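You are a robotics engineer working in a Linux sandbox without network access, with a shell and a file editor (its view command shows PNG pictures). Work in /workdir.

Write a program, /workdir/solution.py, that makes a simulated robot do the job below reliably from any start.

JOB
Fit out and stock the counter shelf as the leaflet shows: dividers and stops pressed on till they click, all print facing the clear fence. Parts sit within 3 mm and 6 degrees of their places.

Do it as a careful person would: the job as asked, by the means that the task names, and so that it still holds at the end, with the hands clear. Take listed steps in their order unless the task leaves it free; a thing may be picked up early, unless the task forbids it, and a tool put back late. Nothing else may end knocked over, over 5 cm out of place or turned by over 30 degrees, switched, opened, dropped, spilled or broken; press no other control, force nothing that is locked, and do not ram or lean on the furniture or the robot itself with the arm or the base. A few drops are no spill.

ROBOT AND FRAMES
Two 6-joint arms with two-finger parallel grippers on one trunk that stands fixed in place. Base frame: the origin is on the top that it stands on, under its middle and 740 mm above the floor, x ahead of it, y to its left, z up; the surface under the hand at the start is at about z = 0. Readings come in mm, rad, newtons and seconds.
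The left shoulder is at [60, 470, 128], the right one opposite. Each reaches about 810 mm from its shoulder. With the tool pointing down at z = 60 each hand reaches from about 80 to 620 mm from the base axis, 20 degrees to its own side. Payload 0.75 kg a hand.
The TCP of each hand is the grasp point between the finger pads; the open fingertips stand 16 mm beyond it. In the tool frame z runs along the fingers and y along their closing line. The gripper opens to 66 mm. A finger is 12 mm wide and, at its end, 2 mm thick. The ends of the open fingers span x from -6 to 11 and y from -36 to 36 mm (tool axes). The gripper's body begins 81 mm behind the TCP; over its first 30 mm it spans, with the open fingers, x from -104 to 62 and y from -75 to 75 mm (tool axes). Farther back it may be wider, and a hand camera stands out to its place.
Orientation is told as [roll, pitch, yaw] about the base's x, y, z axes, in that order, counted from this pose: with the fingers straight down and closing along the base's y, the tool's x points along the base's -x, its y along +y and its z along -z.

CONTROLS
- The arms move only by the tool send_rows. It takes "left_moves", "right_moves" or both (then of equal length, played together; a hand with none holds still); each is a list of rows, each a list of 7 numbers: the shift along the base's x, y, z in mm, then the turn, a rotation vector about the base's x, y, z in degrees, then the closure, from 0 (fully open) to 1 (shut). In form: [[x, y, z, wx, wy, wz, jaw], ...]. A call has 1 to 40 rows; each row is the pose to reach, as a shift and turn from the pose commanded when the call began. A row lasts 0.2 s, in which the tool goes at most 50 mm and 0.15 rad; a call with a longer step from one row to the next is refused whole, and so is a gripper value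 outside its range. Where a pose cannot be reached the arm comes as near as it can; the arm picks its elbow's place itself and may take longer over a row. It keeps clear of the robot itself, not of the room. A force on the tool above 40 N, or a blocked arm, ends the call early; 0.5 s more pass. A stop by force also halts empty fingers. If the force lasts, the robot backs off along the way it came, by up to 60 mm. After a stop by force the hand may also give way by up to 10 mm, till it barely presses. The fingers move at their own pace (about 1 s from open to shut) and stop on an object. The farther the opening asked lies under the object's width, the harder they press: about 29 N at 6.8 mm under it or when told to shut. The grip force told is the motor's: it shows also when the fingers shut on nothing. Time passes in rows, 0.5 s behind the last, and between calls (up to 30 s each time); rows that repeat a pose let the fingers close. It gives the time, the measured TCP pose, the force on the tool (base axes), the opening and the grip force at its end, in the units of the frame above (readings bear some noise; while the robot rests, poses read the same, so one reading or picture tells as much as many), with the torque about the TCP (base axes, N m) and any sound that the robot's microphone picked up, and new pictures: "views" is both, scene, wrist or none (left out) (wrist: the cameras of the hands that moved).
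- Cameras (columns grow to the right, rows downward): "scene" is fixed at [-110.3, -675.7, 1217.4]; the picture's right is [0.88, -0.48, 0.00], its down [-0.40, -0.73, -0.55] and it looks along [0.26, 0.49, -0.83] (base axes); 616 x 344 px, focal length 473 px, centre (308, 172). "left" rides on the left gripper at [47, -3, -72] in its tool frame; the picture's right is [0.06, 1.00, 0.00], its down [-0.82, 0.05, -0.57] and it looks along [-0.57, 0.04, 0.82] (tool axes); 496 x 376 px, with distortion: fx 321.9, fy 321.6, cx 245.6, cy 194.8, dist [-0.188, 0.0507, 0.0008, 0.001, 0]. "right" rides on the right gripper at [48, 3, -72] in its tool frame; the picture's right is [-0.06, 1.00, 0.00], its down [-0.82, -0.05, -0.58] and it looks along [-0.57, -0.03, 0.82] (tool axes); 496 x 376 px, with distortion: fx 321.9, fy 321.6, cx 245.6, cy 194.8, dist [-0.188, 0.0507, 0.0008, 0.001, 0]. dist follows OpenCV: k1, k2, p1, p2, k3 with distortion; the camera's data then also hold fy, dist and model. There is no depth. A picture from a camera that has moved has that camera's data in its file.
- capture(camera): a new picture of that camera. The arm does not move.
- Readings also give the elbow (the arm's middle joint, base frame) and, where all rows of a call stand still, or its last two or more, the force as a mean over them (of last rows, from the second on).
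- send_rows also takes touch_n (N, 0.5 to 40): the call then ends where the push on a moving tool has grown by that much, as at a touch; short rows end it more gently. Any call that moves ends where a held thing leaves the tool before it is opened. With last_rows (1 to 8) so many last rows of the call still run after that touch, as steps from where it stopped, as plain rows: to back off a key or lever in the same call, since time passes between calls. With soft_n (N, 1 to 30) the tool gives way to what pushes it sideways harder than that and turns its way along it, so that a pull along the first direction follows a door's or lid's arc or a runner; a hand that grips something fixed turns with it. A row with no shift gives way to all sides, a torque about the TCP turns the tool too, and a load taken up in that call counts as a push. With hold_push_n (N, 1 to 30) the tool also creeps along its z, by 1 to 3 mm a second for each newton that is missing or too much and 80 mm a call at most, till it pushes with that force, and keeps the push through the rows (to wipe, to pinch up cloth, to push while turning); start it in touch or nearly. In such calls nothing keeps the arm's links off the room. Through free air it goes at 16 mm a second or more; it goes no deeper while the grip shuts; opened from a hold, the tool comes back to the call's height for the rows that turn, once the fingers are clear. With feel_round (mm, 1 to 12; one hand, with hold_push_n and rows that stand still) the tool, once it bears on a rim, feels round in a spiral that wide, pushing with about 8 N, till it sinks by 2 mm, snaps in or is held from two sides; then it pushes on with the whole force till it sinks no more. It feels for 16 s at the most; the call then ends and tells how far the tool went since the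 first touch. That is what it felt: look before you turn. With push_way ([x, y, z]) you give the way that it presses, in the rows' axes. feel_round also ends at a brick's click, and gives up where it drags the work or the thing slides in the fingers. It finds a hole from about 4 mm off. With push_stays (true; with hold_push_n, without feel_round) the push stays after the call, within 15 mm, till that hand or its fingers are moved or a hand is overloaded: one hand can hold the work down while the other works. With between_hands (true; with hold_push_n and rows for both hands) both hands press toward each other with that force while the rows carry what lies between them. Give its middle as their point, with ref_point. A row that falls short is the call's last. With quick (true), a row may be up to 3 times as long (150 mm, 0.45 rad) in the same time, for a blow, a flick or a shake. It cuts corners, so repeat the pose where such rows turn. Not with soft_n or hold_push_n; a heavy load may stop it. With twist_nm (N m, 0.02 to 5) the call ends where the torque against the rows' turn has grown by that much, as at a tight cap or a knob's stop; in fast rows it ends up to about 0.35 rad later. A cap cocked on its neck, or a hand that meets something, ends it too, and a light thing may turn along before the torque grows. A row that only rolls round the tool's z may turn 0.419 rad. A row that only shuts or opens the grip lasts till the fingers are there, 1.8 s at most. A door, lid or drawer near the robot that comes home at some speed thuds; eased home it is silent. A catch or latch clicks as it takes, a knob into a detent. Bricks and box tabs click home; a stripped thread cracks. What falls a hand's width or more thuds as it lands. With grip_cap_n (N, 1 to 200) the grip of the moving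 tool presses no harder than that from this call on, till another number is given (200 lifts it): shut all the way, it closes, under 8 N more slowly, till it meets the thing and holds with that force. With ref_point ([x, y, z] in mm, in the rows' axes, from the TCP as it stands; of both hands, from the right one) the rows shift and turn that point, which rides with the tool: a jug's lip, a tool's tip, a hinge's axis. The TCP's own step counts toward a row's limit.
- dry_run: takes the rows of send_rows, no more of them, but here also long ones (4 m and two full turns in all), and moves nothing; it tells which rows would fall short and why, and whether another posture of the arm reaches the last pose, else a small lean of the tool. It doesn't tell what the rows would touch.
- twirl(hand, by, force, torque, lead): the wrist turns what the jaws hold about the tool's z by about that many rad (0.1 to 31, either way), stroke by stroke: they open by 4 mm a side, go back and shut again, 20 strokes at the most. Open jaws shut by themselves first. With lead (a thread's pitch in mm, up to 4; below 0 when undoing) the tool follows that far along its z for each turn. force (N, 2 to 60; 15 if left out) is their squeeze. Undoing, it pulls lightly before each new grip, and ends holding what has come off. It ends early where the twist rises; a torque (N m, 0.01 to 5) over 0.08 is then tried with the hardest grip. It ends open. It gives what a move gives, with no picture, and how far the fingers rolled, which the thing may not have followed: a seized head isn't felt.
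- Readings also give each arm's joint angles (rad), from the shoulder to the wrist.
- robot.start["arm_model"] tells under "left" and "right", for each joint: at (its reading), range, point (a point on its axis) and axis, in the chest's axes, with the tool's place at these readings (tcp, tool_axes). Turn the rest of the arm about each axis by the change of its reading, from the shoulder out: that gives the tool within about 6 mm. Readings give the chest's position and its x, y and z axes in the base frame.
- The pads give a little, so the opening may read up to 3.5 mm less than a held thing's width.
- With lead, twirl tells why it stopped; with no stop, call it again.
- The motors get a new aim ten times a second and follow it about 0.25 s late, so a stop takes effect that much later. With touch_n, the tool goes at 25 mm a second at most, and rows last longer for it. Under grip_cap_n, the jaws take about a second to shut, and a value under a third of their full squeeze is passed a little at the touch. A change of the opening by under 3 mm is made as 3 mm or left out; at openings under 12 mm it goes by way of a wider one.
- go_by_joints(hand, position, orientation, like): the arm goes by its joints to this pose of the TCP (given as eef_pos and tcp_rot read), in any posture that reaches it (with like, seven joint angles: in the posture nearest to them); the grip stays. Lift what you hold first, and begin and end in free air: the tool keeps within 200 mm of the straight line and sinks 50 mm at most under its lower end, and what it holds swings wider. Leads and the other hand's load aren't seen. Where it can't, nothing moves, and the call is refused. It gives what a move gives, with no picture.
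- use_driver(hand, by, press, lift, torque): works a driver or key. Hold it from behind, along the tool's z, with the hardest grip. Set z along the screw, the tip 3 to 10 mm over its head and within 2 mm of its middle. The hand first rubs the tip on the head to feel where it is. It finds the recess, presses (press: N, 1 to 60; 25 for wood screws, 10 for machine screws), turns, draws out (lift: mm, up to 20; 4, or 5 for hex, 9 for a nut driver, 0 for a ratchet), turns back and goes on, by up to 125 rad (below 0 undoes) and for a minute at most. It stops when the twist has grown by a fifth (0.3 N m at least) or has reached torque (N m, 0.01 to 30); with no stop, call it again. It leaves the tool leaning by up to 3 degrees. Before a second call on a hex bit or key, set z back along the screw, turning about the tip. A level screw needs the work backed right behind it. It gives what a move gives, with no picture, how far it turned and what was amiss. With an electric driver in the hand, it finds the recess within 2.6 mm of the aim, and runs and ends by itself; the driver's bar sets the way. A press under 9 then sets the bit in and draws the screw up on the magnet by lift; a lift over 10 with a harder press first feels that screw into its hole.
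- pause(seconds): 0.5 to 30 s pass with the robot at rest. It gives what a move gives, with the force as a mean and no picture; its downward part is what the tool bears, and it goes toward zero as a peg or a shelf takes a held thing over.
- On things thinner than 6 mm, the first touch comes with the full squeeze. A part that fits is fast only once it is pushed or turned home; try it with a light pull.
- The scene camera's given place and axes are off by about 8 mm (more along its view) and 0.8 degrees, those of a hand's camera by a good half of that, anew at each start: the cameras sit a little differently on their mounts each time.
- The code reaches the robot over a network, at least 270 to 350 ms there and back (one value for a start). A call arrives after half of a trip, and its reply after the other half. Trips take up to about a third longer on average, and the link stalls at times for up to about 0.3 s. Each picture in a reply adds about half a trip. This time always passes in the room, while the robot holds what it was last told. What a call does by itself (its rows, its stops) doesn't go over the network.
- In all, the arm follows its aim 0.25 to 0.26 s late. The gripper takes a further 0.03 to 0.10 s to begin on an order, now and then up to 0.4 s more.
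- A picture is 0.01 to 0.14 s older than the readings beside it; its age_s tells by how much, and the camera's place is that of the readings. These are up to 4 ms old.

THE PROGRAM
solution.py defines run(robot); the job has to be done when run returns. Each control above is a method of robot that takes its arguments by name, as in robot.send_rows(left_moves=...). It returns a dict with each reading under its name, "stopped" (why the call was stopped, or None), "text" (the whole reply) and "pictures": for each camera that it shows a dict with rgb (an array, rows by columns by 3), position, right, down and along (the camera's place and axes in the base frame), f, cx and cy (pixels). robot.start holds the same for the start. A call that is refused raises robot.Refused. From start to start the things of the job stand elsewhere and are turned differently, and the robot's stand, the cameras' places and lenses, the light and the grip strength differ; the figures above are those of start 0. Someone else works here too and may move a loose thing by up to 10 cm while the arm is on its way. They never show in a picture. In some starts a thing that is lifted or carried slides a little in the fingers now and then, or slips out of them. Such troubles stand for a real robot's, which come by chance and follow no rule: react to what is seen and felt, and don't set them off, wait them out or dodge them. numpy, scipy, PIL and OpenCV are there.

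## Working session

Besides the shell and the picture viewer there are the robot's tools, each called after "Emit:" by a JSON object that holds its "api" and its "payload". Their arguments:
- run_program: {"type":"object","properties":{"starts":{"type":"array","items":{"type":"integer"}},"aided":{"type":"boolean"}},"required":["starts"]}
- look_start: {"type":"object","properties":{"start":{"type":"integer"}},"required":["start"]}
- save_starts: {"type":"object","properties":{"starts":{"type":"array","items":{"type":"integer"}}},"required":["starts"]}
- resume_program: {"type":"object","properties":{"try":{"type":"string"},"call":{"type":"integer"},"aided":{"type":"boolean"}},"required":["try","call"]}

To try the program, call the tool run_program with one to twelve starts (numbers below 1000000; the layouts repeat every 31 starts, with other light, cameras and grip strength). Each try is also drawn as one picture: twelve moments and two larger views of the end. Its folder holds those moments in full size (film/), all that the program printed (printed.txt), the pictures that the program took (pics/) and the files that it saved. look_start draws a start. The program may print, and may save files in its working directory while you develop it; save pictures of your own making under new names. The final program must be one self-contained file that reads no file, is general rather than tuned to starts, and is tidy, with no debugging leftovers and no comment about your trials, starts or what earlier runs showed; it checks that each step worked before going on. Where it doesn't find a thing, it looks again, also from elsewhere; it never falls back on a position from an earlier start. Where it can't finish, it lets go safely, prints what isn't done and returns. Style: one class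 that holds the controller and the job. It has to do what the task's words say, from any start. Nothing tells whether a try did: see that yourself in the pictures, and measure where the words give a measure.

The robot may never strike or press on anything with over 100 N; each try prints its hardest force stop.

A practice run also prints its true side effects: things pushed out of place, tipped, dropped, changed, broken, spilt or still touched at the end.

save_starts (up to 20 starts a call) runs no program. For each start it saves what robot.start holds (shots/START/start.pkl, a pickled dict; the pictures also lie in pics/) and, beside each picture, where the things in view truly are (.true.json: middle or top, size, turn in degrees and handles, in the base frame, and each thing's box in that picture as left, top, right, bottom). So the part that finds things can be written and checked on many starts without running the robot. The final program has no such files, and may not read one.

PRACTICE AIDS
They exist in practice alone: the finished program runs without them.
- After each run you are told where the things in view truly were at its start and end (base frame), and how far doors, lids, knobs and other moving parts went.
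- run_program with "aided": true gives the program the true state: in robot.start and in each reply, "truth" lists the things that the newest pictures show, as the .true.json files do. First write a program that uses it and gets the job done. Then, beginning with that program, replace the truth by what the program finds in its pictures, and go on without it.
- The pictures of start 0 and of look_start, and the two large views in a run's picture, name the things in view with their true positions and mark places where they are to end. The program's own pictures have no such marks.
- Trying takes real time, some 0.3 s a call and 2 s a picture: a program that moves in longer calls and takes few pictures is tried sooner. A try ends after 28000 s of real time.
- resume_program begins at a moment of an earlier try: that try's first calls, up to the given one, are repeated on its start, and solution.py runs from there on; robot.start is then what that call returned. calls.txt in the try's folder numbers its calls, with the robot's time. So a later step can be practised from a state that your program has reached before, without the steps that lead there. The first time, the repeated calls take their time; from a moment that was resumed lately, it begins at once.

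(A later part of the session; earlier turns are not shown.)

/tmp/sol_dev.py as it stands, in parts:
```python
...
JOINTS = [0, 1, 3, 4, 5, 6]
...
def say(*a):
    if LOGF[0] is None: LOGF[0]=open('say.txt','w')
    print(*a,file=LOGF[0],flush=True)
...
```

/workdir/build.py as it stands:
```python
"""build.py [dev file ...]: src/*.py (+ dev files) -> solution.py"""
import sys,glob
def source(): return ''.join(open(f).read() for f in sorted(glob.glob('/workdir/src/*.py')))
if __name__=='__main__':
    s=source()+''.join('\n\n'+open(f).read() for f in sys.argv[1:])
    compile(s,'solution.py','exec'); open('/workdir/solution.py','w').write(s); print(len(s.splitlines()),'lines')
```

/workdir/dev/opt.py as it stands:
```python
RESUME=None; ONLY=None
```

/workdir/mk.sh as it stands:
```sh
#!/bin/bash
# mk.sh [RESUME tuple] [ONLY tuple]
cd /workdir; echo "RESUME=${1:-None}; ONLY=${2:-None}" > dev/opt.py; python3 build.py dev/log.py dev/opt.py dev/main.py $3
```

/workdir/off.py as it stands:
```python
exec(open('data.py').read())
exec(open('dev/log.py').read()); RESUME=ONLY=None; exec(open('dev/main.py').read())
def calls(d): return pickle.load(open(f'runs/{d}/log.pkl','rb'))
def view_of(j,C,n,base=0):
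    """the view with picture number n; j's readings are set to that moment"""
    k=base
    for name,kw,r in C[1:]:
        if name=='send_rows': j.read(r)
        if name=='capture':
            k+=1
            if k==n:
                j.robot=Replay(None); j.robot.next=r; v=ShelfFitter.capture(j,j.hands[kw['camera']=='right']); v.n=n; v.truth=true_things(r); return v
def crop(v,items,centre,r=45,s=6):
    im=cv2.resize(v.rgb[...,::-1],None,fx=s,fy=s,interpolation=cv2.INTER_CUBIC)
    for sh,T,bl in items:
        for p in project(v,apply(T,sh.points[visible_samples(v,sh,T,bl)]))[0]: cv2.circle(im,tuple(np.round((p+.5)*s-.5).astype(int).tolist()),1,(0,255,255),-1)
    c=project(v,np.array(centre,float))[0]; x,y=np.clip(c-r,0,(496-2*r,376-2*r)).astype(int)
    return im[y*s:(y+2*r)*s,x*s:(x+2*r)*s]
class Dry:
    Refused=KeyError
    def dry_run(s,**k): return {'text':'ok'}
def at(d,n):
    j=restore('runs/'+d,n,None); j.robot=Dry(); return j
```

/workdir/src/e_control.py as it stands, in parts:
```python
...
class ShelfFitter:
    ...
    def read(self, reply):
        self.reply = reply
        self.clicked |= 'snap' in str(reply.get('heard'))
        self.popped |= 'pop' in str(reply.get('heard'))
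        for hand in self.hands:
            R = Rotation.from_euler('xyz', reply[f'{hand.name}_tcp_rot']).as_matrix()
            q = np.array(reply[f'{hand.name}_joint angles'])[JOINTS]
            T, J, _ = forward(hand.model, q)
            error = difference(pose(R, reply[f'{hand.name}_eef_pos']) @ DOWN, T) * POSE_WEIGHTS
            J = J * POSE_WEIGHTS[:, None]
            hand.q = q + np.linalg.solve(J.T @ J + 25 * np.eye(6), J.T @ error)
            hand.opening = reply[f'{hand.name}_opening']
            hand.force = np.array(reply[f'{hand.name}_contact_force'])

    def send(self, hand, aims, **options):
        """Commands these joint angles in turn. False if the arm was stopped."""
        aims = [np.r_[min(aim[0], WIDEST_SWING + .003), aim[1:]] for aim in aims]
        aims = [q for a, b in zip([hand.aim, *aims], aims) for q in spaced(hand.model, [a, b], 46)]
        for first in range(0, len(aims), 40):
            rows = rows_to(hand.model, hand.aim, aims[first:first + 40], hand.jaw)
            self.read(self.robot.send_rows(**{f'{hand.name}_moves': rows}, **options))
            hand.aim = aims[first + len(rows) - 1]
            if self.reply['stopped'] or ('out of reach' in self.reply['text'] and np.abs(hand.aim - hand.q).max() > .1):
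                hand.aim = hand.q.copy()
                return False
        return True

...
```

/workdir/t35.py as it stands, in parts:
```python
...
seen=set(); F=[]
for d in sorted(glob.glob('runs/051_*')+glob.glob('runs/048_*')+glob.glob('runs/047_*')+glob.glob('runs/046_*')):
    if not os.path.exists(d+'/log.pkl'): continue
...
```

```bash
cd /workdir && for s in 118 122 123 124 126; do echo "## $s"; grep -n "has not got through" -B9 -A3 runs/051_start$s/say.txt | cut -c1-200; done; sed -n 76,150p src/d_paths.py
```

```text
## 118
116-    press (16, 0.0) [-0.2  0.2  0.8] yaw 0.10 F [ 4.   5.9 16.7]
117-  push_home(right [44  0 18] ) -> True
118-== divider #303
119-plan(divider) -> way(20.5 leftg(x-38 c8.5) > rightg(x0 c4.0) meet)
120-pick_up(left divider g(x-38 c8.5)) #304 t580 r459
121-  refit divider v78l 0.82/185 [ 1.9  2.3 -3. ] [-0.4  0.3 -0.1] 
122-  refit divider v79l 0.79/170 [1.1 0.  0.2] [ 0.3 -0.1  0. ] 
123-hand_over(left ?) #315 t612 r469
124-  send left False stopped in row 5 (left hand): the held thing left the tool; the commanded pose is now the measured one thud [-0.2  0.1 -0.1]  #316
125:  TROUBLE the left hand has not got through
126-recover() #316 t614 r471
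127-  search_again(divider) #316 t614 r471
128-    register(view80 shelf) -> False 0.00/0
## 122
331-set_down(right [150 150   0]) #789 t1208 r865
332-  refit green v136r 0.90/30 [-0.5  0.5  1. ] [-0.3  0.2 -0.1] 
333-== green #796
334-plan(green) -> way(0.9 leftg(x0 c0.4) > leftg(x0 c0.4))
335-pick_up(left green g(x0 c0.4)) #796 t1224 r875
336-  refit green v137l 0.81/90 [ 0.5 -3.8  2.9] [ 0.1  0.  -0.3] 
337-  refit green v138l 0.85/76 [-0.3  0.6  0.3] [ 0.4  0.2 -0.1] 
338-insert(left [-79 -32  18]) #808 t1248 r883
339-  send left False None None [-1.3  2.5 -2.7] OOR #809
340:  TROUBLE the left hand has not got through
341-recover() #809 t1256 r887
342-== green #810
343-plan(green) -> way(5.0 leftg(x1 c0.0) > leftg(x1 c0.0))
## 123
198-set_down(right [ 300 -120    0]) #587 t904 r579
199-  refit green v97r 0.88/112 [-0.1  0.1 -0. ] [ 0.1 -0.3  0. ] 
200-== fence #594
201-plan(fence) -> way(14.8 rightg(x85 c5.3) > leftg(x-55 c1.5) meet)
202-pick_up(right fence g(x85 c5.3)) #594 t916 r592
203-  refit holder v98r 0.83/192 [0.6 1.  0.4] [-0.8  0.5  0.1] 
204-  refit holder v99r 0.79/184 [ 0.2 -0.2 -0.3] [-0.1 -0.  -0. ] 
205-hand_over(right ?) #604 t938 r601
206-  send right False stopped in row 7 (right hand): the held thing left the tool; the commanded pose is now the measured one None [-0.6 -0.2 -1.7]  #605
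207:  TROUBLE the right hand has not got through
208-recover() #605 t941 r602
209-  refit holder v100r 0.83/518 [-1.8  1.   3.1] [ 0.3  0.4 -0.7] 
210-  search_again(fence) #608 t947 r608
## 124
298-== red #649
299-  read_print(red) #649 t1100 r790
300-    refit red v130l 0.90/164 [-1.5  4.7  3.1] [-0.1 -0.5 -1.6]  alt[0.9, 0.76]
301-plan(red) -> way(0.0 rightg(x0 c0.0) > rightg(x0 c0.0))
302-pick_up(right red g(x0 c0.0)) #665 t1113 r801
303-  refit red v131r 0.96/60 [ 4.4 -1.7 -1.5] [-0.2 -0.3  1. ] 
304-  refit red v132r 0.97/58 [ 0.   0.1 -0. ] [ 0.  -0.3  0. ] 
305-insert(right [ 89 -32  18]) #675 t1140 r808
306-  send right False None None [-0.2 -0.1 -0.8] OOR #676
307:  TROUBLE the right hand has not got through
308-recover() #676 t1147 r814
309-== red #676
310-plan(red) -> way(5.0 rightg(x-1 c0.0) > rightg(x-1 c0.0))
## 126
130-    press (21, 0.0) [-0.2 -0.3  1.1] yaw 0.68 F [ 1.9  0.8 19.6]
131-  push_home(right [133   0  18] ) -> True
132-== divider #380
133-plan(divider) -> way(0.0 rightg(x0 c0.0) > rightg(x0 c0.0))
134-pick_up(right divider g(x0 c0.0)) #394 t700 r472
135-  refit divider v81r 0.91/119 [-3.   1.7 -3.6] [0.  0.  0.2] 
136-  refit divider v82r 0.82/120 [-0.4 -0.1 -0.9] [ 0.1 -0.  -0.2] 
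137-insert(right [-133    0   18]) #407 t733 r481
138-  send right False None None [1.1 0.4 3.3] OOR #408
139:  TROUBLE the right hand has not got through
140-recover() #408 t737 r485
141-== divider #408
142-plan(divider) -> way(5.0 rightg(x0 c0.0) > rightg(x0 c0.0))
def arm_solids(arm, q, opening):
    T, _, points = forward(arm, q)
    corners = [points[1] * (1, 1, 0), *points[1:5]]
    return [*T @ gripper_solids(opening), *[link_solid(a, b, 42) for a, b in zip(corners, corners[1:])]]


def arm_room(arm, carried, q, solids):
    """The tool's pose, and how far the forearm and what it carries are from the solids and from the table."""
    T, _, joints = forward(arm, q)
    moving = np.array([*T @ carried, link_solid(joints[2], joints[4], 36)])
    return Record(pose=T, gap=clearance(moving, solids), height=lowest(moving))


def raised(arm, q, height, pull):
    """The posture with the wrist that much higher and nearer its shoulder, or None."""
    T, _, joints = forward(arm, q)
    out = (joints[4] - joints[1]) * (1, 1, 0)
    return solve_joints(arm, shift(*(UP * height - pull * out / norm(out))) @ T, q)


def grow_route(arm, outs, ins, free):
    """Lengthens the ways out of the start and out of the goal by random steps till two of them join; or None."""
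    trees, fold = (outs, ins), max(TIGHT_FOLD, outs[0][0][2], ins[0][0][2])
    for count in range(1600):
        near, far = trees[count % 2], trees[1 - count % 2]
        way = near[int(len(near) * CHANCE.random() ** .5)]
        q = np.clip(way[-1] + CHANCE.normal(size=6) * CHANCE.choice([.05, .12, .3]), *arm.limits.T)
        if q[2] <= fold and abs(q[3]) < 1.5 and free(way[-1], q):
            near.append([*way, q])
            if free(q, far[-1][-1]):
                route = [*outs[-1], *ins[-1][::-1]]
                for k in range(len(route) - 2, 0, -1):
                    if free(route[k - 1], route[k + 1]):
                        del route[k]
                return route[1:]
    return None


def find_route(arm, carried, start, goal, solids, floor, margin=30.0):
    """Waypoints in joint angles from start to goal that keep the margin and the floor, as far as the two ends allow."""
    solids = np.array(solids)
    ends = [arm_room(arm, carried, q, solids) for q in (start, goal)]

    def free(a, b):
        for q in spaced(arm, [a, b], 20):
            room, gap, height = arm_room(arm, carried, q, solids), margin, floor
            for end in ends:
                way = difference(room.pose, end.pose)
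                gap = min(gap, min(end.gap, .75 * end.gap) - 1.5 + .1 * norm(way[:3]))
                height = min(height, end.height - 3 + 2 * max(0, norm(way[:2]) + 100 * norm(way[3:]) - 15))
            if room.gap < gap or room.height < height:
                return False
        return True

    def exits(q):
        lifted = [raised(arm, q, height, pull) for height, pull in
                  ((50, 0), (100, 0), (60, 40), (150, 0), (130, 70), (200, 130), (120, 170), (0, 110), (260, 220))]
        backed = solve_joints(arm, forward(arm, q)[0] @ shift(z=-90), q)
        return [q] + [end for end in (*lifted[:2], backed, *lifted[2:]) if end is not None and free(q, end)]

    if free(start, goal):
        return [goal]
    outs, ins = exits(start), exits(goal)
    pairs = sorted(itertools.product(enumerate(outs), enumerate(ins)), key=lambda pair: pair[0][0] + pair[1][0])
    for (_, a), (_, b) in pairs:
        if free(a, b):
            return [a, b, goal]
    for (_, a), (_, b) in pairs[::3]:
        folded = [np.r_[q[0], -.45, 1.6, 0, 1.9, q[5]] for q in (a, b)]
        if free(a, folded[0]) and free(*folded) and free(folded[1], b):
            return [a, *folded, b, goal]
    return grow_route(arm, [[start, q] for q in outs], [[goal, q] for q in ins], free)


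# ---------------------------------------------------------------- calibration
```

```bash
cd /workdir && cat > t36.py <<'E'
exec(open('off.py').read())
np.set_printoptions(precision=2)
for d in sorted(glob.glob('runs/051_*')+glob.glob('runs/048_*')+glob.glob('runs/047_*')+glob.glob('runs/046_*')):
    if not os.path.exists(d+'/log.pkl'): continue
    L=[l for l in open(d+'/say.txt') if 'False None' in l and 'OOR' in l]
    if not L: continue
    C=calls(d[5:])
    for l in L:
        n=int(l.split('#')[1]); name,kw,r=C[n]; s=l.split()[1]; k=n-1
        while C[k][0]!='send_rows': k-=1
        t=r['text']; i=t.find('out of reach'); rows=kw[s+'_moves']
        print(d[5:],n,s,len(rows),np.array(C[k][2][s+'_joint angles'])[JOINTS],np.array(r[s+'_joint angles'])[JOINTS],'short',(np.array(C[k][2][s+'_eef_pos'])+rows[-1][:3]-r[s+'_eef_pos']).round(),t[max(0,i-60):i+200].replace('\n',' | '))
E
python3 t36.py
```

```text
047_start102 825 right 3 [ 0.47 -0.07  2.37  0.35  1.66 -2.84] [ 0.47 -0.07  2.37  0.35  1.66 -2.84] short [  0.  -0. -19.] 1.656, -2.84] | right_elbow: [94.1, -453.0, 432.1] | right hand out of reach, approached as far as the arm can: row 1 (row 1: the arm would meet the robot's body; short by 11.0 mm and 0.017 rad) | right joints allow a turn about the tool's z of: [2.443, 0.0] | chest p
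048_start111 430 right 17 [-0.17 -0.21  1.47 -0.02  1.85 -0.19] [ 1.34 -0.15  2.07 -0.35  0.57  0.49] short [ -7.   2. -42.] 0.572, 0.487] | right_elbow: [63.0, -456.1, 434.0] | right hand out of reach, approached as far as the arm can: row 15 (row 15: the arm would meet the robot's body; short by 4.0 mm and 0.0 rad) | right joints allow a turn about the tool's z of: [2.443, -3.491] | chest
048_start115 300 left 30 [ 1.    0.4   1.49 -0.04  1.3   0.82] [ 1.    0.99  0.26 -0.02  2.   -1.99] short [ -1.  -0. -53.]  1.995, -1.991] | left_elbow: [212.1, 231.0, 244.1] | left hand out of reach, approached as far as the arm can: row 27 (row 27: the arm is stretched; short by 4.0 mm and 0.052 rad) | right_eef_pos: [334.6, -516.8, 335.7] | right_tcp_rot: [0.028, -0.012, -0.033] | right_
051_start121 382 right 21 [ 1.34  0.3   1.7  -0.81  1.11  1.7 ] [ 1.33 -0.31  1.59 -0.16  1.78  1.71] short [ 180. -315.   10.] 1.785, 1.707] | right_elbow: [52.1, -505.0, 432.0] | right hand out of reach, approached as far as the arm can: row 9 (row 9: the arm would meet the robot's body; short by 25.0 mm and 0.052 rad) | right joints allow a turn about the tool's z of: [1.222, 0.0] | chest p
051_start122 809 left 34 [1.29 0.13 1.83 0.02 1.41 0.25] [1.18 0.97 0.26 0.04 1.88 2.4 ] short [ 7.  5. -5.] 045, 1.88, 2.4] | left_elbow: [167.1, 210.1, 248.1] | left hand out of reach, approached as far as the arm can: row 33 (row 33: the arm is stretched; short by 10.0 mm and 0.122 rad) | right_eef_pos: [324.8, -524.2, 347.5] | right_tcp_rot: [-0.086, 0.072, 0.033] | right_
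051_start124 676 right 40 [0.35 0.67 0.97 0.11 1.52 2.29] [ 0.07 -0.76  1.4   0.83  1.24 -0.34] short [  28.  113. -183.] 244, -0.34] | right_elbow: [-104.0, -481.1, 385.8] | right hand out of reach, approached as far as the arm can: row 27 (row 27: the arm can't take that pose from this posture; short by 6.0 mm and 0.035 rad) | right joints allow a turn about the tool's z of: [3.491, 
051_start126 408 right 40 [ 1.15  0.84  0.69  0.01  1.63 -1.88] [ 1.34 -0.51  1.26  0.23  1.61 -0.6 ] short [ 153. -133. -398.] .613, -0.597] | right_elbow: [38.0, -563.1, 418.9] | right hand out of reach, approached as far as the arm can: row 14 (row 14: the arm would meet the robot's body; short by 6.0 mm and 0.017 rad) | right joints allow a turn about the tool's z of: [3.665, 0.0] | chest 
```

```bash
cd /workdir && ./mk.sh None None && cp -r src src_052
```

```text
2492 lines
```

Emit:
{"api": "run_program", "payload": {"starts": [129,125,122,128,130,131,132,133,134,135,136,137], "aided": true}}

```text
start 129: the program ran to its end; ended at 1377 s after 782 calls; force stops 0; side effects: none; picture: runs/053_start129/film.png
truly, at the start (base frame, mm): counter shelf middle [217.0, -178.0, 19.0], turned -144.0 degrees; front fence middle [428.0, -311.0, 25.0], turned -92.0 degrees; header board middle [476.0, -313.0, 76.0], turned -92.0 degrees; dish bar pack middle [341.0, -405.0, 34.0], turned 71.0 degrees; freshener pack middle [201.0, -405.0, 45.0], turned 14.0 degrees; rose soap pack middle [337.0, -614.0, 38.0], turned -142.0 degrees; lane divider middle [294.0, 8.0, 28.0], turned -88.0 degrees; lane divider middle [286.0, 48.0, 28.0], turned -96.0 degrees; lane divider middle [282.0, 102.0, 28.0], turned -92.0 degrees; lane divider middle [228.0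, 145.0, 28.0], turned -104.0 degrees; back stop middle [426.0, 180.0, 6.0], turned -30.0 degrees; back stop middle [437.0, -95.0, 6.0], turned 40.0 degrees; back stop middle [423.0, 78.0, 6.0], turned -90.0 degrees; panel holder middle [452.0, -312.0, 13.0], turned -92.0 degrees; figure three tile middle [395.0, 293.0, 35.0], turned -90.0 degrees; figure one tile middle [395.0, 341.0, 35.0], turned -90.0 degrees
truly, at the end (base frame, mm): counter shelf middle [217.0, -178.0, 19.0], turned -144.0 degrees; front fence middle [180.0, -126.0, 35.0], turned 36.0 degrees; header board middle [256.0, -231.0, 86.0], turned -144.0 degrees; dish bar pack middle [261.0, -105.0, 52.0], turned -144.0 degrees; freshener pack middle [191.0, -159.0, 63.0], turned -143.0 degrees; rose soap pack middle [127.0, -203.0, 56.0], turned -144.0 degrees; lane divider middle [110.0, -256.0, 46.0], turned 36.0 degrees; lane divider middle [181.0, -204.0, 46.0], turned 36.0 degrees; lane divider middle [237.0, -164.0, 46.0], turned 36.0 degrees; lane divider middle [324.0, -100.0, 46.0], turned 37.0 degrees; back stop middle [209.0, -184.0, 39.0], turned -144.0 degrees; figure holder middle [360.0, 365.0, 8.0], turned -90.0 degrees; figure three tile middle [395.0, 293.0, 35.0], turned -90.0 degrees; top bar middle [485.0, 405.0, 13.0], turned -90.0 degrees; panel holder middle [451.0, -310.0, 13.0], turned -92.0 degrees; offer sign leaflet middle [653.0, 560.0, 133.0], turned -90.0 degrees
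The shelf is fitted out and stocked.

start 125: the program ran to its end; ended at 1827 s after 1043 calls; force stops 2, the hardest at 41 N; side effects: none; picture: runs/053_start125/film.png
truly, at the start (base frame, mm): counter shelf middle [289.0, -5.0, 19.0], turned 87.0 degrees; front fence middle [460.0, -142.0, 25.0], turned -89.0 degrees; header board middle [508.0, -142.0, 76.0], turned -89.0 degrees; dish bar pack middle [43.0, -153.0, 34.0], turned 173.0 degrees; freshener pack middle [310.0, -240.0, 45.0], turned -66.0 degrees; rose soap pack middle [153.0, -308.0, 38.0], turned 97.0 degrees; lane divider middle [362.0, 202.0, 28.0], turned -106.0 degrees; lane divider middle [284.0, 254.0, 28.0], turned -93.0 degrees; lane divider middle [295.0, 305.0, 28.0], turned -94.0 degrees; lane divider middle [289.0, 360.0, 28.0], turned -104.0 degrees; back stop middle [112.0, 105.0, 6.0], turned -43.0 degrees; back stop middle [490.0, 306.0, 6.0], turned -57.0 degrees; back stop middle [195.0, 440.0, 6.0], turned -44.0 degrees; figure three tile middle [395.0, 493.0, 35.0], turned -90.0 degrees; figure four tile middle [325.0, 517.0, 35.0], turned -90.0 degrees; figure one tile middle [395.0, 541.0, 35.0], turned -90.0 degrees
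truly, at the end (base frame, mm): counter shelf middle [289.0, -5.0, 19.0], turned 87.0 degrees; front fence middle [353.0, -8.0, 35.0], turned -93.0 degrees; header board middle [223.0, -2.0, 86.0], turned 87.0 degrees; dish bar pack middle [319.0, -85.0, 52.0], turned 86.0 degrees; freshener pack middle [322.0, 3.0, 63.0], turned 86.0 degrees; rose soap pack middle [325.0, 83.0, 56.0], turned 87.0 degrees; lane divider middle [296.0, 128.0, 46.0], turned -93.0 degrees; lane divider middle [282.0, -138.0, 46.0], turned -93.0 degrees; lane divider middle [291.0, 39.0, 46.0], turned -93.0 degrees; lane divider middle [288.0, -29.0, 46.0], turned -93.0 degrees; back stop middle [293.0, 84.0, 39.0], turned 87.0 degrees; back stop middle [284.0, -83.0, 39.0], turned 88.0 degrees; back stop middle [289.0, 5.0, 39.0], turned 88.0 degrees; figure four tile middle [325.0, 517.0, 35.0], turned -90.0 degrees; figure five tile middle [325.0, 565.0, 35.0], turned -90.0 degrees; figure three tile middle [395.0, 493.0, 35.0], turned -90.0 degrees
Trouble: the fence does not go home.
Trouble: the right hand has not got through.
Trouble: the red was not lifted.
The shelf is fitted out and stocked.

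start 122: the program ran to its end; ended at 1325 s after 817 calls; force stops 0; side effects: none; picture: runs/053_start122/film.png
truly, at the start (base frame, mm): counter shelf middle [255.0, 9.0, 19.0], turned 75.0 degrees; front fence middle [402.0, -154.0, 25.0], turned -90.0 degrees; header board middle [450.0, -154.0, 76.0], turned -90.0 degrees; dish bar pack middle [1.0, -147.0, 34.0], turned 22.0 degrees; freshener pack middle [298.0, -330.0, 45.0], turned -107.0 degrees; rose soap pack middle [254.0, -230.0, 38.0], turned 71.0 degrees; lane divider middle [266.0, 255.0, 28.0], turned -90.0 degrees; lane divider middle [133.0, 281.0, 28.0], turned -84.0 degrees; lane divider middle [279.0, 334.0, 28.0], turned -104.0 degrees; lane divider middle [308.0, 404.0, 28.0], turned -87.0 degrees; back stop middle [176.0, 227.0, 6.0], turned -169.0 degrees; back stop middle [215.0, 398.0, 6.0], turned 81.0 degrees; back stop middle [478.0, 386.0, 6.0], turned -136.0 degrees; figure three tile middle [345.0, 543.0, 35.0], turned -90.0 degrees; figure four tile middle [275.0, 567.0, 35.0], turned -90.0 degrees; panel holder middle [426.0, -154.0, 13.0], turned -90.0 degrees
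truly, at the end (base frame, mm): counter shelf middle [255.0, 9.0, 19.0], turned 75.0 degrees; front fence middle [316.0, -8.0, 35.0], turned -105.0 degrees; header board middle [191.0, 26.0, 86.0], turned 75.0 degrees; dish bar pack middle [266.0, -75.0, 52.0], turned 75.0 degrees; freshener pack middle [289.0, 10.0, 63.0], turned 75.0 degrees; rose soap pack middle [309.0, 85.0, 56.0], turned 74.0 degrees; lane divider middle [220.0, -119.0, 46.0], turned -105.0 degrees; lane divider middle [249.0, -14.0, 46.0], turned 75.0 degrees; lane divider middle [290.0, 137.0, 46.0], turned -105.0 degrees; lane divider middle [267.0, 52.0, 46.0], turned 75.0 degrees; back stop middle [257.0, 19.0, 39.0], turned 74.0 degrees; figure three tile middle [345.0, 543.0, 35.0], turned -90.0 degrees; figure four tile middle [275.0, 567.0, 35.0], turned -90.0 degrees; figure one tile middle [345.0, 591.0, 35.0], turned -90.0 degrees; figure five tile middle [275.0, 615.0, 35.0], turned -90.0 degrees; figure nine tile middle [345.0, 639.0, 35.0], turned -90.0 degrees
The shelf is fitted out and stocked.

start 128: the program ran to its end; ended at 1524 s after 793 calls; force stops 0; side effects: none; picture: runs/053_start128/film.png
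truly, at the start (base frame, mm): counter shelf middle [260.0, 0.0, 19.0], turned -90.0 degrees; front fence middle [415.0, -216.0, 25.0], turned -90.0 degrees; header board middle [463.0, -216.0, 76.0], turned -90.0 degrees; dish bar pack middle [346.0, -312.0, 34.0], turned 113.0 degrees; freshener pack middle [116.0, -179.0, 45.0], turned 161.0 degrees; rose soap pack middle [304.0, -202.0, 38.0], turned -175.0 degrees; lane divider middle [161.0, 215.0, 28.0], turned -88.0 degrees; lane divider middle [244.0, 253.0, 28.0], turned -92.0 degrees; lane divider middle [241.0, 304.0, 28.0], turned -96.0 degrees; lane divider middle [247.0, 383.0, 28.0], turned -81.0 degrees; back stop middle [470.0, 159.0, 6.0], turned 87.0 degrees; back stop middle [97.0, 264.0, 6.0], turned 84.0 degrees; back stop middle [385.0, 183.0, 6.0], turned -145.0 degrees; panel holder middle [439.0, -216.0, 13.0], turned -90.0 degrees; counter shelf leaflet middle [612.0, 118.0, 133.0], turned -91.0 degrees; figure three tile middle [345.0, 493.0, 35.0], turned -90.0 degrees
truly, at the end (base frame, mm): counter shelf middle [260.0, 0.0, 19.0], turned -90.0 degrees; front fence middle [196.0, 0.0, 35.0], turned 90.0 degrees; header board middle [326.0, 1.0, 86.0], turned -90.0 degrees; dish bar pack middle [227.0, 77.0, 52.0], turned -90.0 degrees; freshener pack middle [227.0, -11.0, 63.0], turned -90.0 degrees; rose soap pack middle [228.0, -89.0, 56.0], turned -90.0 degrees; lane divider middle [260.0, -44.0, 46.0], turned -90.0 degrees; lane divider middle [260.0, -133.0, 46.0], turned 90.0 degrees; lane divider middle [260.0, 133.0, 46.0], turned 90.0 degrees; lane divider middle [260.0, 24.0, 46.0], turned -90.0 degrees; back stop middle [261.0, -10.0, 39.0], turned -90.0 degrees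; figure one tile middle [345.0, 541.0, 35.0], turned -90.0 degrees; figure three tile middle [345.0, 493.0, 35.0], turned -90.0 degrees; figure four tile middle [275.0, 517.0, 35.0], turned -90.0 degrees; figure nine tile middle [345.0, 589.0, 35.0], turned -90.0 degrees; figure five tile middle [275.0, 565.0, 35.0], turned -90.0 degrees
Trouble: the right hand has not got through.
Trouble: the header does not sit right.
The shelf is fitted out and stocked.

start 130: the program ran to its end; ended at 1769 s after 948 calls; force stops 0; side effects: none; picture: runs/053_start130/film.png
truly, at the start (base frame, mm): counter shelf middle [260.0, -7.0, 19.0], turned -99.0 degrees; front fence middle [455.0, -212.0, 25.0], turned -95.0 degrees; header board middle [503.0, -216.0, 76.0], turned -95.0 degrees; dish bar pack middle [328.0, -413.0, 34.0], turned 95.0 degrees; freshener pack middle [352.0, -230.0, 45.0], turned -136.0 degrees; rose soap pack middle [142.0, -312.0, 38.0], turned 10.0 degrees; lane divider middle [326.0, 195.0, 28.0], turned -90.0 degrees; lane divider middle [239.0, 240.0, 28.0], turned -99.0 degrees; lane divider middle [312.0, 299.0, 28.0], turned -93.0 degrees; lane divider middle [311.0, 352.0, 28.0], turned -92.0 degrees; back stop middle [506.0, 95.0, 6.0], turned -14.0 degrees; back stop middle [198.0, 391.0, 6.0], turned 61.0 degrees; back stop middle [437.0, 85.0, 6.0], turned 156.0 degrees; panel holder middle [479.0, -214.0, 13.0], turned -95.0 degrees; counter shelf leaflet middle [669.0, 182.0, 133.0], turned -91.0 degrees; figure three tile middle [395.0, 493.0, 35.0], turned -90.0 degrees
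truly, at the end (base frame, mm): counter shelf middle [260.0, -7.0, 19.0], turned -99.0 degrees; front fence middle [196.0, 4.0, 35.0], turned -99.0 degrees; header board middle [325.0, -18.0, 86.0], turned -99.0 degrees; dish bar pack middle [240.0, 75.0, 52.0], turned -99.0 degrees; freshener pack middle [226.0, -13.0, 63.0], turned 81.0 degrees; rose soap pack middle [215.0, -89.0, 56.0], turned -99.0 degrees; lane divider middle [239.0, -138.0, 46.0], turned -99.0 degrees; lane divider middle [253.0, -51.0, 46.0], turned 81.0 degrees; lane divider middle [280.0, 124.0, 46.0], turned 81.0 degrees; lane divider middle [263.0, 17.0, 46.0], turned 81.0 degrees; back stop middle [273.0, 71.0, 39.0], turned 81.0 degrees; figure four tile middle [325.0, 517.0, 35.0], turned -90.0 degrees; figure five tile middle [325.0, 565.0, 35.0], turned -90.0 degrees; figure three tile middle [395.0, 493.0, 35.0], turned -90.0 degrees; figure one tile middle [395.0, 541.0, 35.0], turned -90.0 degrees; rupee tile middle [325.0, 613.0, 35.0], turned -90.0 degrees
Trouble: the right hand has not got through.
Trouble: the blue is not where it was.
Trouble: the print on the blue cannot be made out.
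The shelf is fitted out and stocked.

start 131: the program ran to its end; ended at 1267 s after 726 calls; force stops 0; side effects: none; picture: runs/053_start131/film.png
truly, at the start (base frame, mm): counter shelf middle [310.0, -100.0, 19.0], turned -90.0 degrees; front fence middle [465.0, -324.0, 25.0], turned -95.0 degrees; header board middle [513.0, -328.0, 76.0], turned -95.0 degrees; dish bar pack middle [375.0, -359.0, 34.0], turned -73.0 degrees; freshener pack middle [178.0, -310.0, 45.0], turned 70.0 degrees; rose soap pack middle [262.0, -442.0, 38.0], turned -105.0 degrees; lane divider middle [368.0, 105.0, 28.0], turned -95.0 degrees; lane divider middle [227.0, 128.0, 28.0], turned -94.0 degrees; lane divider middle [415.0, 224.0, 28.0], turned -123.0 degrees; lane divider middle [152.0, 237.0, 28.0], turned -62.0 degrees; back stop middle [251.0, 352.0, 6.0], turned 130.0 degrees; back stop middle [500.0, 107.0, 6.0], turned -54.0 degrees; back stop middle [468.0, -32.0, 6.0], turned -163.0 degrees; panel holder middle [489.0, -326.0, 13.0], turned -95.0 degrees; figure three tile middle [395.0, 393.0, 35.0], turned -90.0 degrees; figure four tile middle [325.0, 417.0, 35.0], turned -90.0 degrees
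truly, at the end (base frame, mm): counter shelf middle [310.0, -100.0, 19.0], turned -90.0 degrees; front fence middle [246.0, -100.0, 35.0], turned -90.0 degrees; header board middle [376.0, -99.0, 86.0], turned -90.0 degrees; dish bar pack middle [278.0, -22.0, 52.0], turned -90.0 degrees; freshener pack middle [278.0, -109.0, 63.0], turned -90.0 degrees; rose soap pack middle [277.0, -188.0, 56.0], turned -91.0 degrees; lane divider middle [310.0, -233.0, 46.0], turned 90.0 degrees; lane divider middle [310.0, -144.0, 46.0], turned 90.0 degrees; lane divider middle [310.0, 33.0, 46.0], turned 90.0 degrees; lane divider middle [310.0, -76.0, 46.0], turned 90.0 degrees; back stop middle [311.0, -110.0, 39.0], turned -90.0 degrees; back stop middle [311.0, -188.0, 39.0], turned -90.0 degrees; rupee tile middle [325.0, 513.0, 35.0], turned -90.0 degrees; figure five tile middle [325.0, 465.0, 35.0], turned -90.0 degrees; figure seven tile middle [395.0, 537.0, 35.0], turned -90.0 degrees; figure nine tile middle [395.0, 489.0, 35.0], turned -90.0 degrees
The shelf is fitted out and stocked.

start 132: the program ran to its end; ended at 1571 s after 944 calls; force stops 0; side effects: none; picture: runs/053_start132/film.png
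truly, at the start (base frame, mm): counter shelf middle [260.0, -100.0, 19.0], turned -90.0 degrees; front fence middle [393.0, -268.0, 25.0], turned -99.0 degrees; header board middle [440.0, -276.0, 76.0], turned -99.0 degrees; dish bar pack middle [108.0, -193.0, 34.0], turned 80.0 degrees; freshener pack middle [127.0, -322.0, 45.0], turned -39.0 degrees; rose soap pack middle [277.0, -508.0, 38.0], turned -79.0 degrees; lane divider middle [192.0, 93.0, 28.0], turned -65.0 degrees; lane divider middle [342.0, 143.0, 28.0], turned -71.0 degrees; lane divider middle [265.0, 193.0, 28.0], turned -86.0 degrees; lane divider middle [258.0, 274.0, 28.0], turned -99.0 degrees; back stop middle [104.0, 186.0, 6.0], turned 130.0 degrees; back stop middle [394.0, -71.0, 6.0], turned -160.0 degrees; back stop middle [433.0, 255.0, 6.0], turned -136.0 degrees; figure three tile middle [345.0, 393.0, 35.0], turned -90.0 degrees; figure four tile middle [275.0, 417.0, 35.0], turned -90.0 degrees; figure one tile middle [345.0, 441.0, 35.0], turned -90.0 degrees
truly, at the end (base frame, mm): counter shelf middle [260.0, -100.0, 19.0], turned -90.0 degrees; front fence middle [196.0, -100.0, 35.0], turned -90.0 degrees; header board middle [326.0, -100.0, 86.0], turned -90.0 degrees; dish bar pack middle [226.0, -21.0, 52.0], turned -90.0 degrees; freshener pack middle [228.0, -110.0, 63.0], turned -90.0 degrees; rose soap pack middle [228.0, -187.0, 56.0], turned -90.0 degrees; lane divider middle [260.0, 33.0, 46.0], turned -90.0 degrees; lane divider middle [260.0, -233.0, 46.0], turned 90.0 degrees; lane divider middle [260.0, -76.0, 46.0], turned 90.0 degrees; lane divider middle [260.0, -144.0, 46.0], turned 90.0 degrees; back stop middle [261.0, -21.0, 39.0], turned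 -90.0 degrees; figure nine tile middle [345.0, 489.0, 35.0], turned -90.0 degrees; figure seven tile middle [345.0, 537.0, 35.0], turned -90.0 degrees; rupee tile middle [275.0, 513.0, 35.0], turned -90.0 degrees; figure one tile middle [345.0, 441.0, 35.0], turned -90.0 degrees; figure five tile middle [275.0, 465.0, 35.0], turned -90.0 degrees
Trouble: the red does not sit right.
The shelf is fitted out and stocked.

start 133: the program ran to its end; ended at 1512 s after 995 calls; force stops 0; side effects: none; picture: runs/053_start133/film.png
truly, at the start (base frame, mm): counter shelf middle [260.0, -50.0, 19.0], turned -90.0 degrees; front fence middle [385.0, -155.0, 25.0], turned -91.0 degrees; header board middle [433.0, -156.0, 76.0], turned -91.0 degrees; dish bar pack middle [286.0, -335.0, 34.0], turned -78.0 degrees; freshener pack middle [124.0, -354.0, 45.0], turned 154.0 degrees; rose soap pack middle [246.0, -481.0, 38.0], turned -171.0 degrees; lane divider middle [181.0, 135.0, 28.0], turned -91.0 degrees; lane divider middle [347.0, 189.0, 28.0], turned -64.0 degrees; lane divider middle [212.0, 248.0, 28.0], turned -85.0 degrees; lane divider middle [302.0, 338.0, 28.0], turned -120.0 degrees; back stop middle [146.0, -96.0, 6.0], turned -99.0 degrees; back stop middle [402.0, 333.0, 6.0], turned -19.0 degrees; back stop middle [432.0, 261.0, 6.0], turned -38.0 degrees; counter shelf leaflet middle [606.0, 154.0, 133.0], turned -90.0 degrees; figure three tile middle [345.0, 443.0, 35.0], turned -90.0 degrees; figure four tile middle [275.0, 467.0, 35.0], turned -90.0 degrees
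truly, at the end (base frame, mm): counter shelf middle [260.0, -50.0, 19.0], turned -90.0 degrees; front fence middle [196.0, -50.0, 35.0], turned -90.0 degrees; header board middle [326.0, -50.0, 86.0], turned -90.0 degrees; dish bar pack middle [228.0, 29.0, 52.0], turned -90.0 degrees; freshener pack middle [227.0, -59.0, 63.0], turned -90.0 degrees; rose soap pack middle [228.0, -139.0, 56.0], turned -90.0 degrees; lane divider middle [260.0, 83.0, 46.0], turned 90.0 degrees; lane divider middle [260.0, -94.0, 46.0], turned 90.0 degrees; lane divider middle [260.0, -183.0, 46.0], turned -90.0 degrees; lane divider middle [260.0, -26.0, 46.0], turned 90.0 degrees; back stop middle [261.0, 29.0, 39.0], turned -90.0 degrees; back stop middle [261.0, -60.0, 39.0], turned -90.0 degrees; figure nine tile middle [345.0, 539.0, 35.0], turned -90.0 degrees; figure one tile middle [345.0, 491.0, 35.0], turned -90.0 degrees; figure five tile middle [275.0, 515.0, 35.0], turned -90.0 degrees; figure seven tile middle [345.0, 587.0, 35.0], turned -90.0 degrees
Trouble: the right hand has not got through.
Trouble: the left hand has not got through.
The shelf is fitted out and stocked.

start 134: the program ran to its end; ended at 1429 s after 777 calls; force stops 0; side effects: none; picture: runs/053_start134/film.png
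truly, at the start (base frame, mm): counter shelf middle [203.0, -99.0, 19.0], turned 108.0 degrees; front fence middle [472.0, -289.0, 25.0], turned -88.0 degrees; header board middle [520.0, -287.0, 76.0], turned -88.0 degrees; dish bar pack middle [394.0, -102.0, 34.0], turned -99.0 degrees; freshener pack middle [102.0, -312.0, 45.0], turned -3.0 degrees; rose soap pack middle [300.0, -381.0, 38.0], turned 63.0 degrees; lane divider middle [404.0, 22.0, 28.0], turned -63.0 degrees; lane divider middle [218.0, 130.0, 28.0], turned -109.0 degrees; lane divider middle [362.0, 170.0, 28.0], turned -126.0 degrees; lane divider middle [280.0, 266.0, 28.0], turned -98.0 degrees; back stop middle [497.0, 196.0, 6.0], turned 89.0 degrees; back stop middle [485.0, 269.0, 6.0], turned -28.0 degrees; back stop middle [406.0, 256.0, 6.0], turned 170.0 degrees; panel holder middle [496.0, -288.0, 13.0], turned -88.0 degrees; figure three tile middle [395.0, 393.0, 35.0], turned -90.0 degrees; figure four tile middle [325.0, 417.0, 35.0], turned -90.0 degrees
truly, at the end (base frame, mm): counter shelf middle [203.0, -99.0, 19.0], turned 108.0 degrees; front fence middle [264.0, -80.0, 35.0], turned -72.0 degrees; header board middle [140.0, -120.0, 86.0], turned 108.0 degrees; dish bar pack middle [258.0, -163.0, 52.0], turned 108.0 degrees; freshener pack middle [230.0, -81.0, 63.0], turned 108.0 degrees; rose soap pack middle [206.0, -5.0, 56.0], turned 108.0 degrees; lane divider middle [211.0, -122.0, 46.0], turned 108.0 degrees; lane divider middle [162.0, 27.0, 46.0], turned 108.0 degrees; lane divider middle [189.0, -57.0, 46.0], turned -72.0 degrees; lane divider middle [244.0, -225.0, 46.0], turned -72.0 degrees; back stop middle [227.0, -174.0, 39.0], turned 109.0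 degrees; back stop middle [175.0, -15.0, 39.0], turned -72.0 degrees; back stop middle [199.0, -90.0, 39.0], turned 108.0 degrees; rupee tile middle [325.0, 513.0, 35.0], turned -90.0 degrees; figure five tile middle [325.0, 465.0, 35.0], turned -90.0 degrees; figure seven tile middle [395.0, 537.0, 35.0], turned -90.0 degrees
Trouble: the stop was not lifted.
Trouble: the divider is out of reach.
Trouble: the left hand has not got through.
The shelf is fitted out and stocked.

start 135: the program ran to its end; ended at 1323 s after 717 calls; force stops 0; side effects: none; picture: runs/053_start135/film.png
truly, at the start (base frame, mm): counter shelf middle [277.0, -3.0, 19.0], turned 93.0 degrees; front fence middle [408.0, -199.0, 25.0], turned -95.0 degrees; header board middle [456.0, -203.0, 76.0], turned -95.0 degrees; dish bar pack middle [119.0, -82.0, 34.0], turned 102.0 degrees; freshener pack middle [426.0, 82.0, 45.0], turned 91.0 degrees; rose soap pack middle [256.0, -229.0, 38.0], turned -138.0 degrees; lane divider middle [117.0, 79.0, 28.0], turned -73.0 degrees; lane divider middle [154.0, 186.0, 28.0], turned -102.0 degrees; lane divider middle [269.0, 253.0, 28.0], turned -116.0 degrees; lane divider middle [261.0, 326.0, 28.0], turned -85.0 degrees; back stop middle [408.0, 412.0, 6.0], turned -173.0 degrees; back stop middle [395.0, 300.0, 6.0], turned -132.0 degrees; back stop middle [262.0, 417.0, 6.0], turned 135.0 degrees; figure three tile middle [345.0, 493.0, 35.0], turned -90.0 degrees; figure four tile middle [275.0, 517.0, 35.0], turned -90.0 degrees; figure one tile middle [345.0, 541.0, 35.0], turned -90.0 degrees
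truly, at the end (base frame, mm): counter shelf middle [277.0, -3.0, 19.0], turned 93.0 degrees; front fence middle [341.0, 0.0, 35.0], turned 93.0 degrees; header board middle [211.0, -6.0, 86.0], turned 93.0 degrees; dish bar pack middle [313.0, -79.0, 52.0], turned 93.0 degrees; freshener pack middle [309.0, 9.0, 63.0], turned 93.0 degrees; rose soap pack middle [305.0, 87.0, 56.0], turned 93.0 degrees; lane divider middle [278.0, -27.0, 46.0], turned 93.0 degrees; lane divider middle [275.0, 41.0, 46.0], turned -87.0 degrees; lane divider middle [284.0, -136.0, 46.0], turned -87.0 degrees; lane divider middle [270.0, 130.0, 46.0], turned 93.0 degrees; back stop middle [280.0, -81.0, 39.0], turned 94.0 degrees; back stop middle [272.0, 86.0, 39.0], turned 92.0 degrees; back stop middle [276.0, 7.0, 39.0], turned 93.0 degrees; figure one tile middle [345.0, 541.0, 35.0], turned -90.0 degrees; figure three tile middle [345.0, 493.0, 35.0], turned -90.0 degrees; figure four tile middle [275.0, 517.0, 35.0], turned -90.0 degrees
Trouble: the fence was not lifted.
The shelf is fitted out and stocked.

start 136: the program ran to its end; ended at 1507 s after 813 calls; force stops 0; side effects: none; picture: runs/053_start136/film.png
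truly, at the start (base frame, mm): counter shelf middle [170.0, -20.0, 19.0], turned 98.0 degrees; front fence middle [450.0, -154.0, 25.0], turned -90.0 degrees; header board middle [498.0, -154.0, 76.0], turned -90.0 degrees; dish bar pack middle [335.0, -121.0, 34.0], turned 85.0 degrees; freshener pack middle [438.0, 51.0, 45.0], turned -112.0 degrees; rose soap pack middle [153.0, -250.0, 38.0], turned 37.0 degrees; lane divider middle [387.0, 141.0, 28.0], turned -118.0 degrees; lane divider middle [314.0, 246.0, 28.0], turned -91.0 degrees; lane divider middle [229.0, 192.0, 28.0], turned -89.0 degrees; lane divider middle [173.0, 340.0, 28.0], turned -124.0 degrees; back stop middle [515.0, 43.0, 6.0], turned 107.0 degrees; back stop middle [326.0, 372.0, 6.0], turned -48.0 degrees; back stop middle [485.0, 142.0, 6.0], turned 45.0 degrees; panel holder middle [474.0, -154.0, 13.0], turned -90.0 degrees; figure three tile middle [395.0, 493.0, 35.0], turned -90.0 degrees; figure four tile middle [325.0, 517.0, 35.0], turned -90.0 degrees
truly, at the end (base frame, mm): counter shelf middle [194.0, -27.0, 19.0], turned 99.0 degrees; front fence middle [257.0, -16.0, 35.0], turned -81.0 degrees; header board middle [128.0, -37.0, 86.0], turned 100.0 degrees; dish bar pack middle [239.0, -98.0, 52.0], turned 99.0 degrees; freshener pack middle [225.0, -11.0, 63.0], turned 99.0 degrees; rose soap pack middle [213.0, 66.0, 56.0], turned 99.0 degrees; lane divider middle [186.0, 17.0, 46.0], turned -81.0 degrees; lane divider middle [172.0, 105.0, 46.0], turned -81.0 degrees; lane divider middle [215.0, -158.0, 46.0], turned 100.0 degrees; lane divider middle [197.0, -51.0, 46.0], turned -81.0 degrees; back stop middle [206.0, -104.0, 39.0], turned 100.0 degrees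; back stop middle [179.0, 61.0, 39.0], turned -81.0 degrees; back stop middle [191.0, -17.0, 39.0], turned -80.0 degrees; figure four tile middle [325.0, 517.0, 35.0], turned -90.0 degrees; figure five tile middle [325.0, 565.0, 35.0], turned -90.0 degrees; figure three tile middle [395.0, 493.0, 35.0], turned -90.0 degrees
The shelf is fitted out and stocked.

start 137: the program ran to its end; ended at 1314 s after 770 calls; force stops 0; side effects: none; picture: runs/053_start137/film.png
truly, at the start (base frame, mm): counter shelf middle [243.0, -14.0, 19.0], turned -23.0 degrees; front fence middle [453.0, -205.0, 25.0], turned -92.0 degrees; header board middle [501.0, -207.0, 76.0], turned -92.0 degrees; dish bar pack middle [326.0, -289.0, 34.0], turned 30.0 degrees; freshener pack middle [207.0, -201.0, 45.0], turned -99.0 degrees; rose soap pack middle [148.0, -340.0, 38.0], turned 40.0 degrees; lane divider middle [370.0, 174.0, 28.0], turned -61.0 degrees; lane divider middle [228.0, 183.0, 28.0], turned -82.0 degrees; lane divider middle [211.0, 278.0, 28.0], turned -92.0 degrees; lane divider middle [254.0, 231.0, 28.0], turned -90.0 degrees; back stop middle [368.0, 248.0, 6.0], turned -115.0 degrees; back stop middle [412.0, 318.0, 6.0], turned 55.0 degrees; back stop middle [500.0, 221.0, 6.0], turned 118.0 degrees; figure three tile middle [395.0, 493.0, 35.0], turned -90.0 degrees; counter shelf leaflet middle [649.0, 81.0, 133.0], turned -89.0 degrees; panel holder middle [477.0, -206.0, 13.0], turned -92.0 degrees
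truly, at the end (base frame, mm): counter shelf middle [243.0, -14.0, 19.0], turned -23.0 degrees; front fence middle [219.0, -73.0, 35.0], turned -23.0 degrees; header board middle [268.0, 47.0, 86.0], turned -23.0 degrees; dish bar pack middle [158.0, -13.0, 52.0], turned -22.0 degrees; freshener pack middle [239.0, -49.0, 63.0], turned -22.0 degrees; rose soap pack middle [312.0, -79.0, 56.0], turned -23.0 degrees; lane divider middle [120.0, 37.0, 46.0], turned -23.0 degrees; lane divider middle [284.0, -31.0, 46.0], turned -22.0 degrees; lane divider middle [221.0, -5.0, 46.0], turned 157.0 degrees; lane divider middle [366.0, -65.0, 46.0], turned 157.0 degrees; back stop middle [325.0, -47.0, 39.0], turned -23.0 degrees; figure four tile middle [325.0, 517.0, 35.0], turned -90.0 degrees; figure five tile middle [325.0, 565.0, 35.0], turned -90.0 degrees; figure one tile middle [395.0, 541.0, 35.0], turned -90.0 degrees; figure three tile middle [395.0, 493.0, 35.0], turned -90.0 degrees; rupee tile middle [325.0, 613.0, 35.0], turned -90.0 degrees
The shelf is fitted out and stocked.
```

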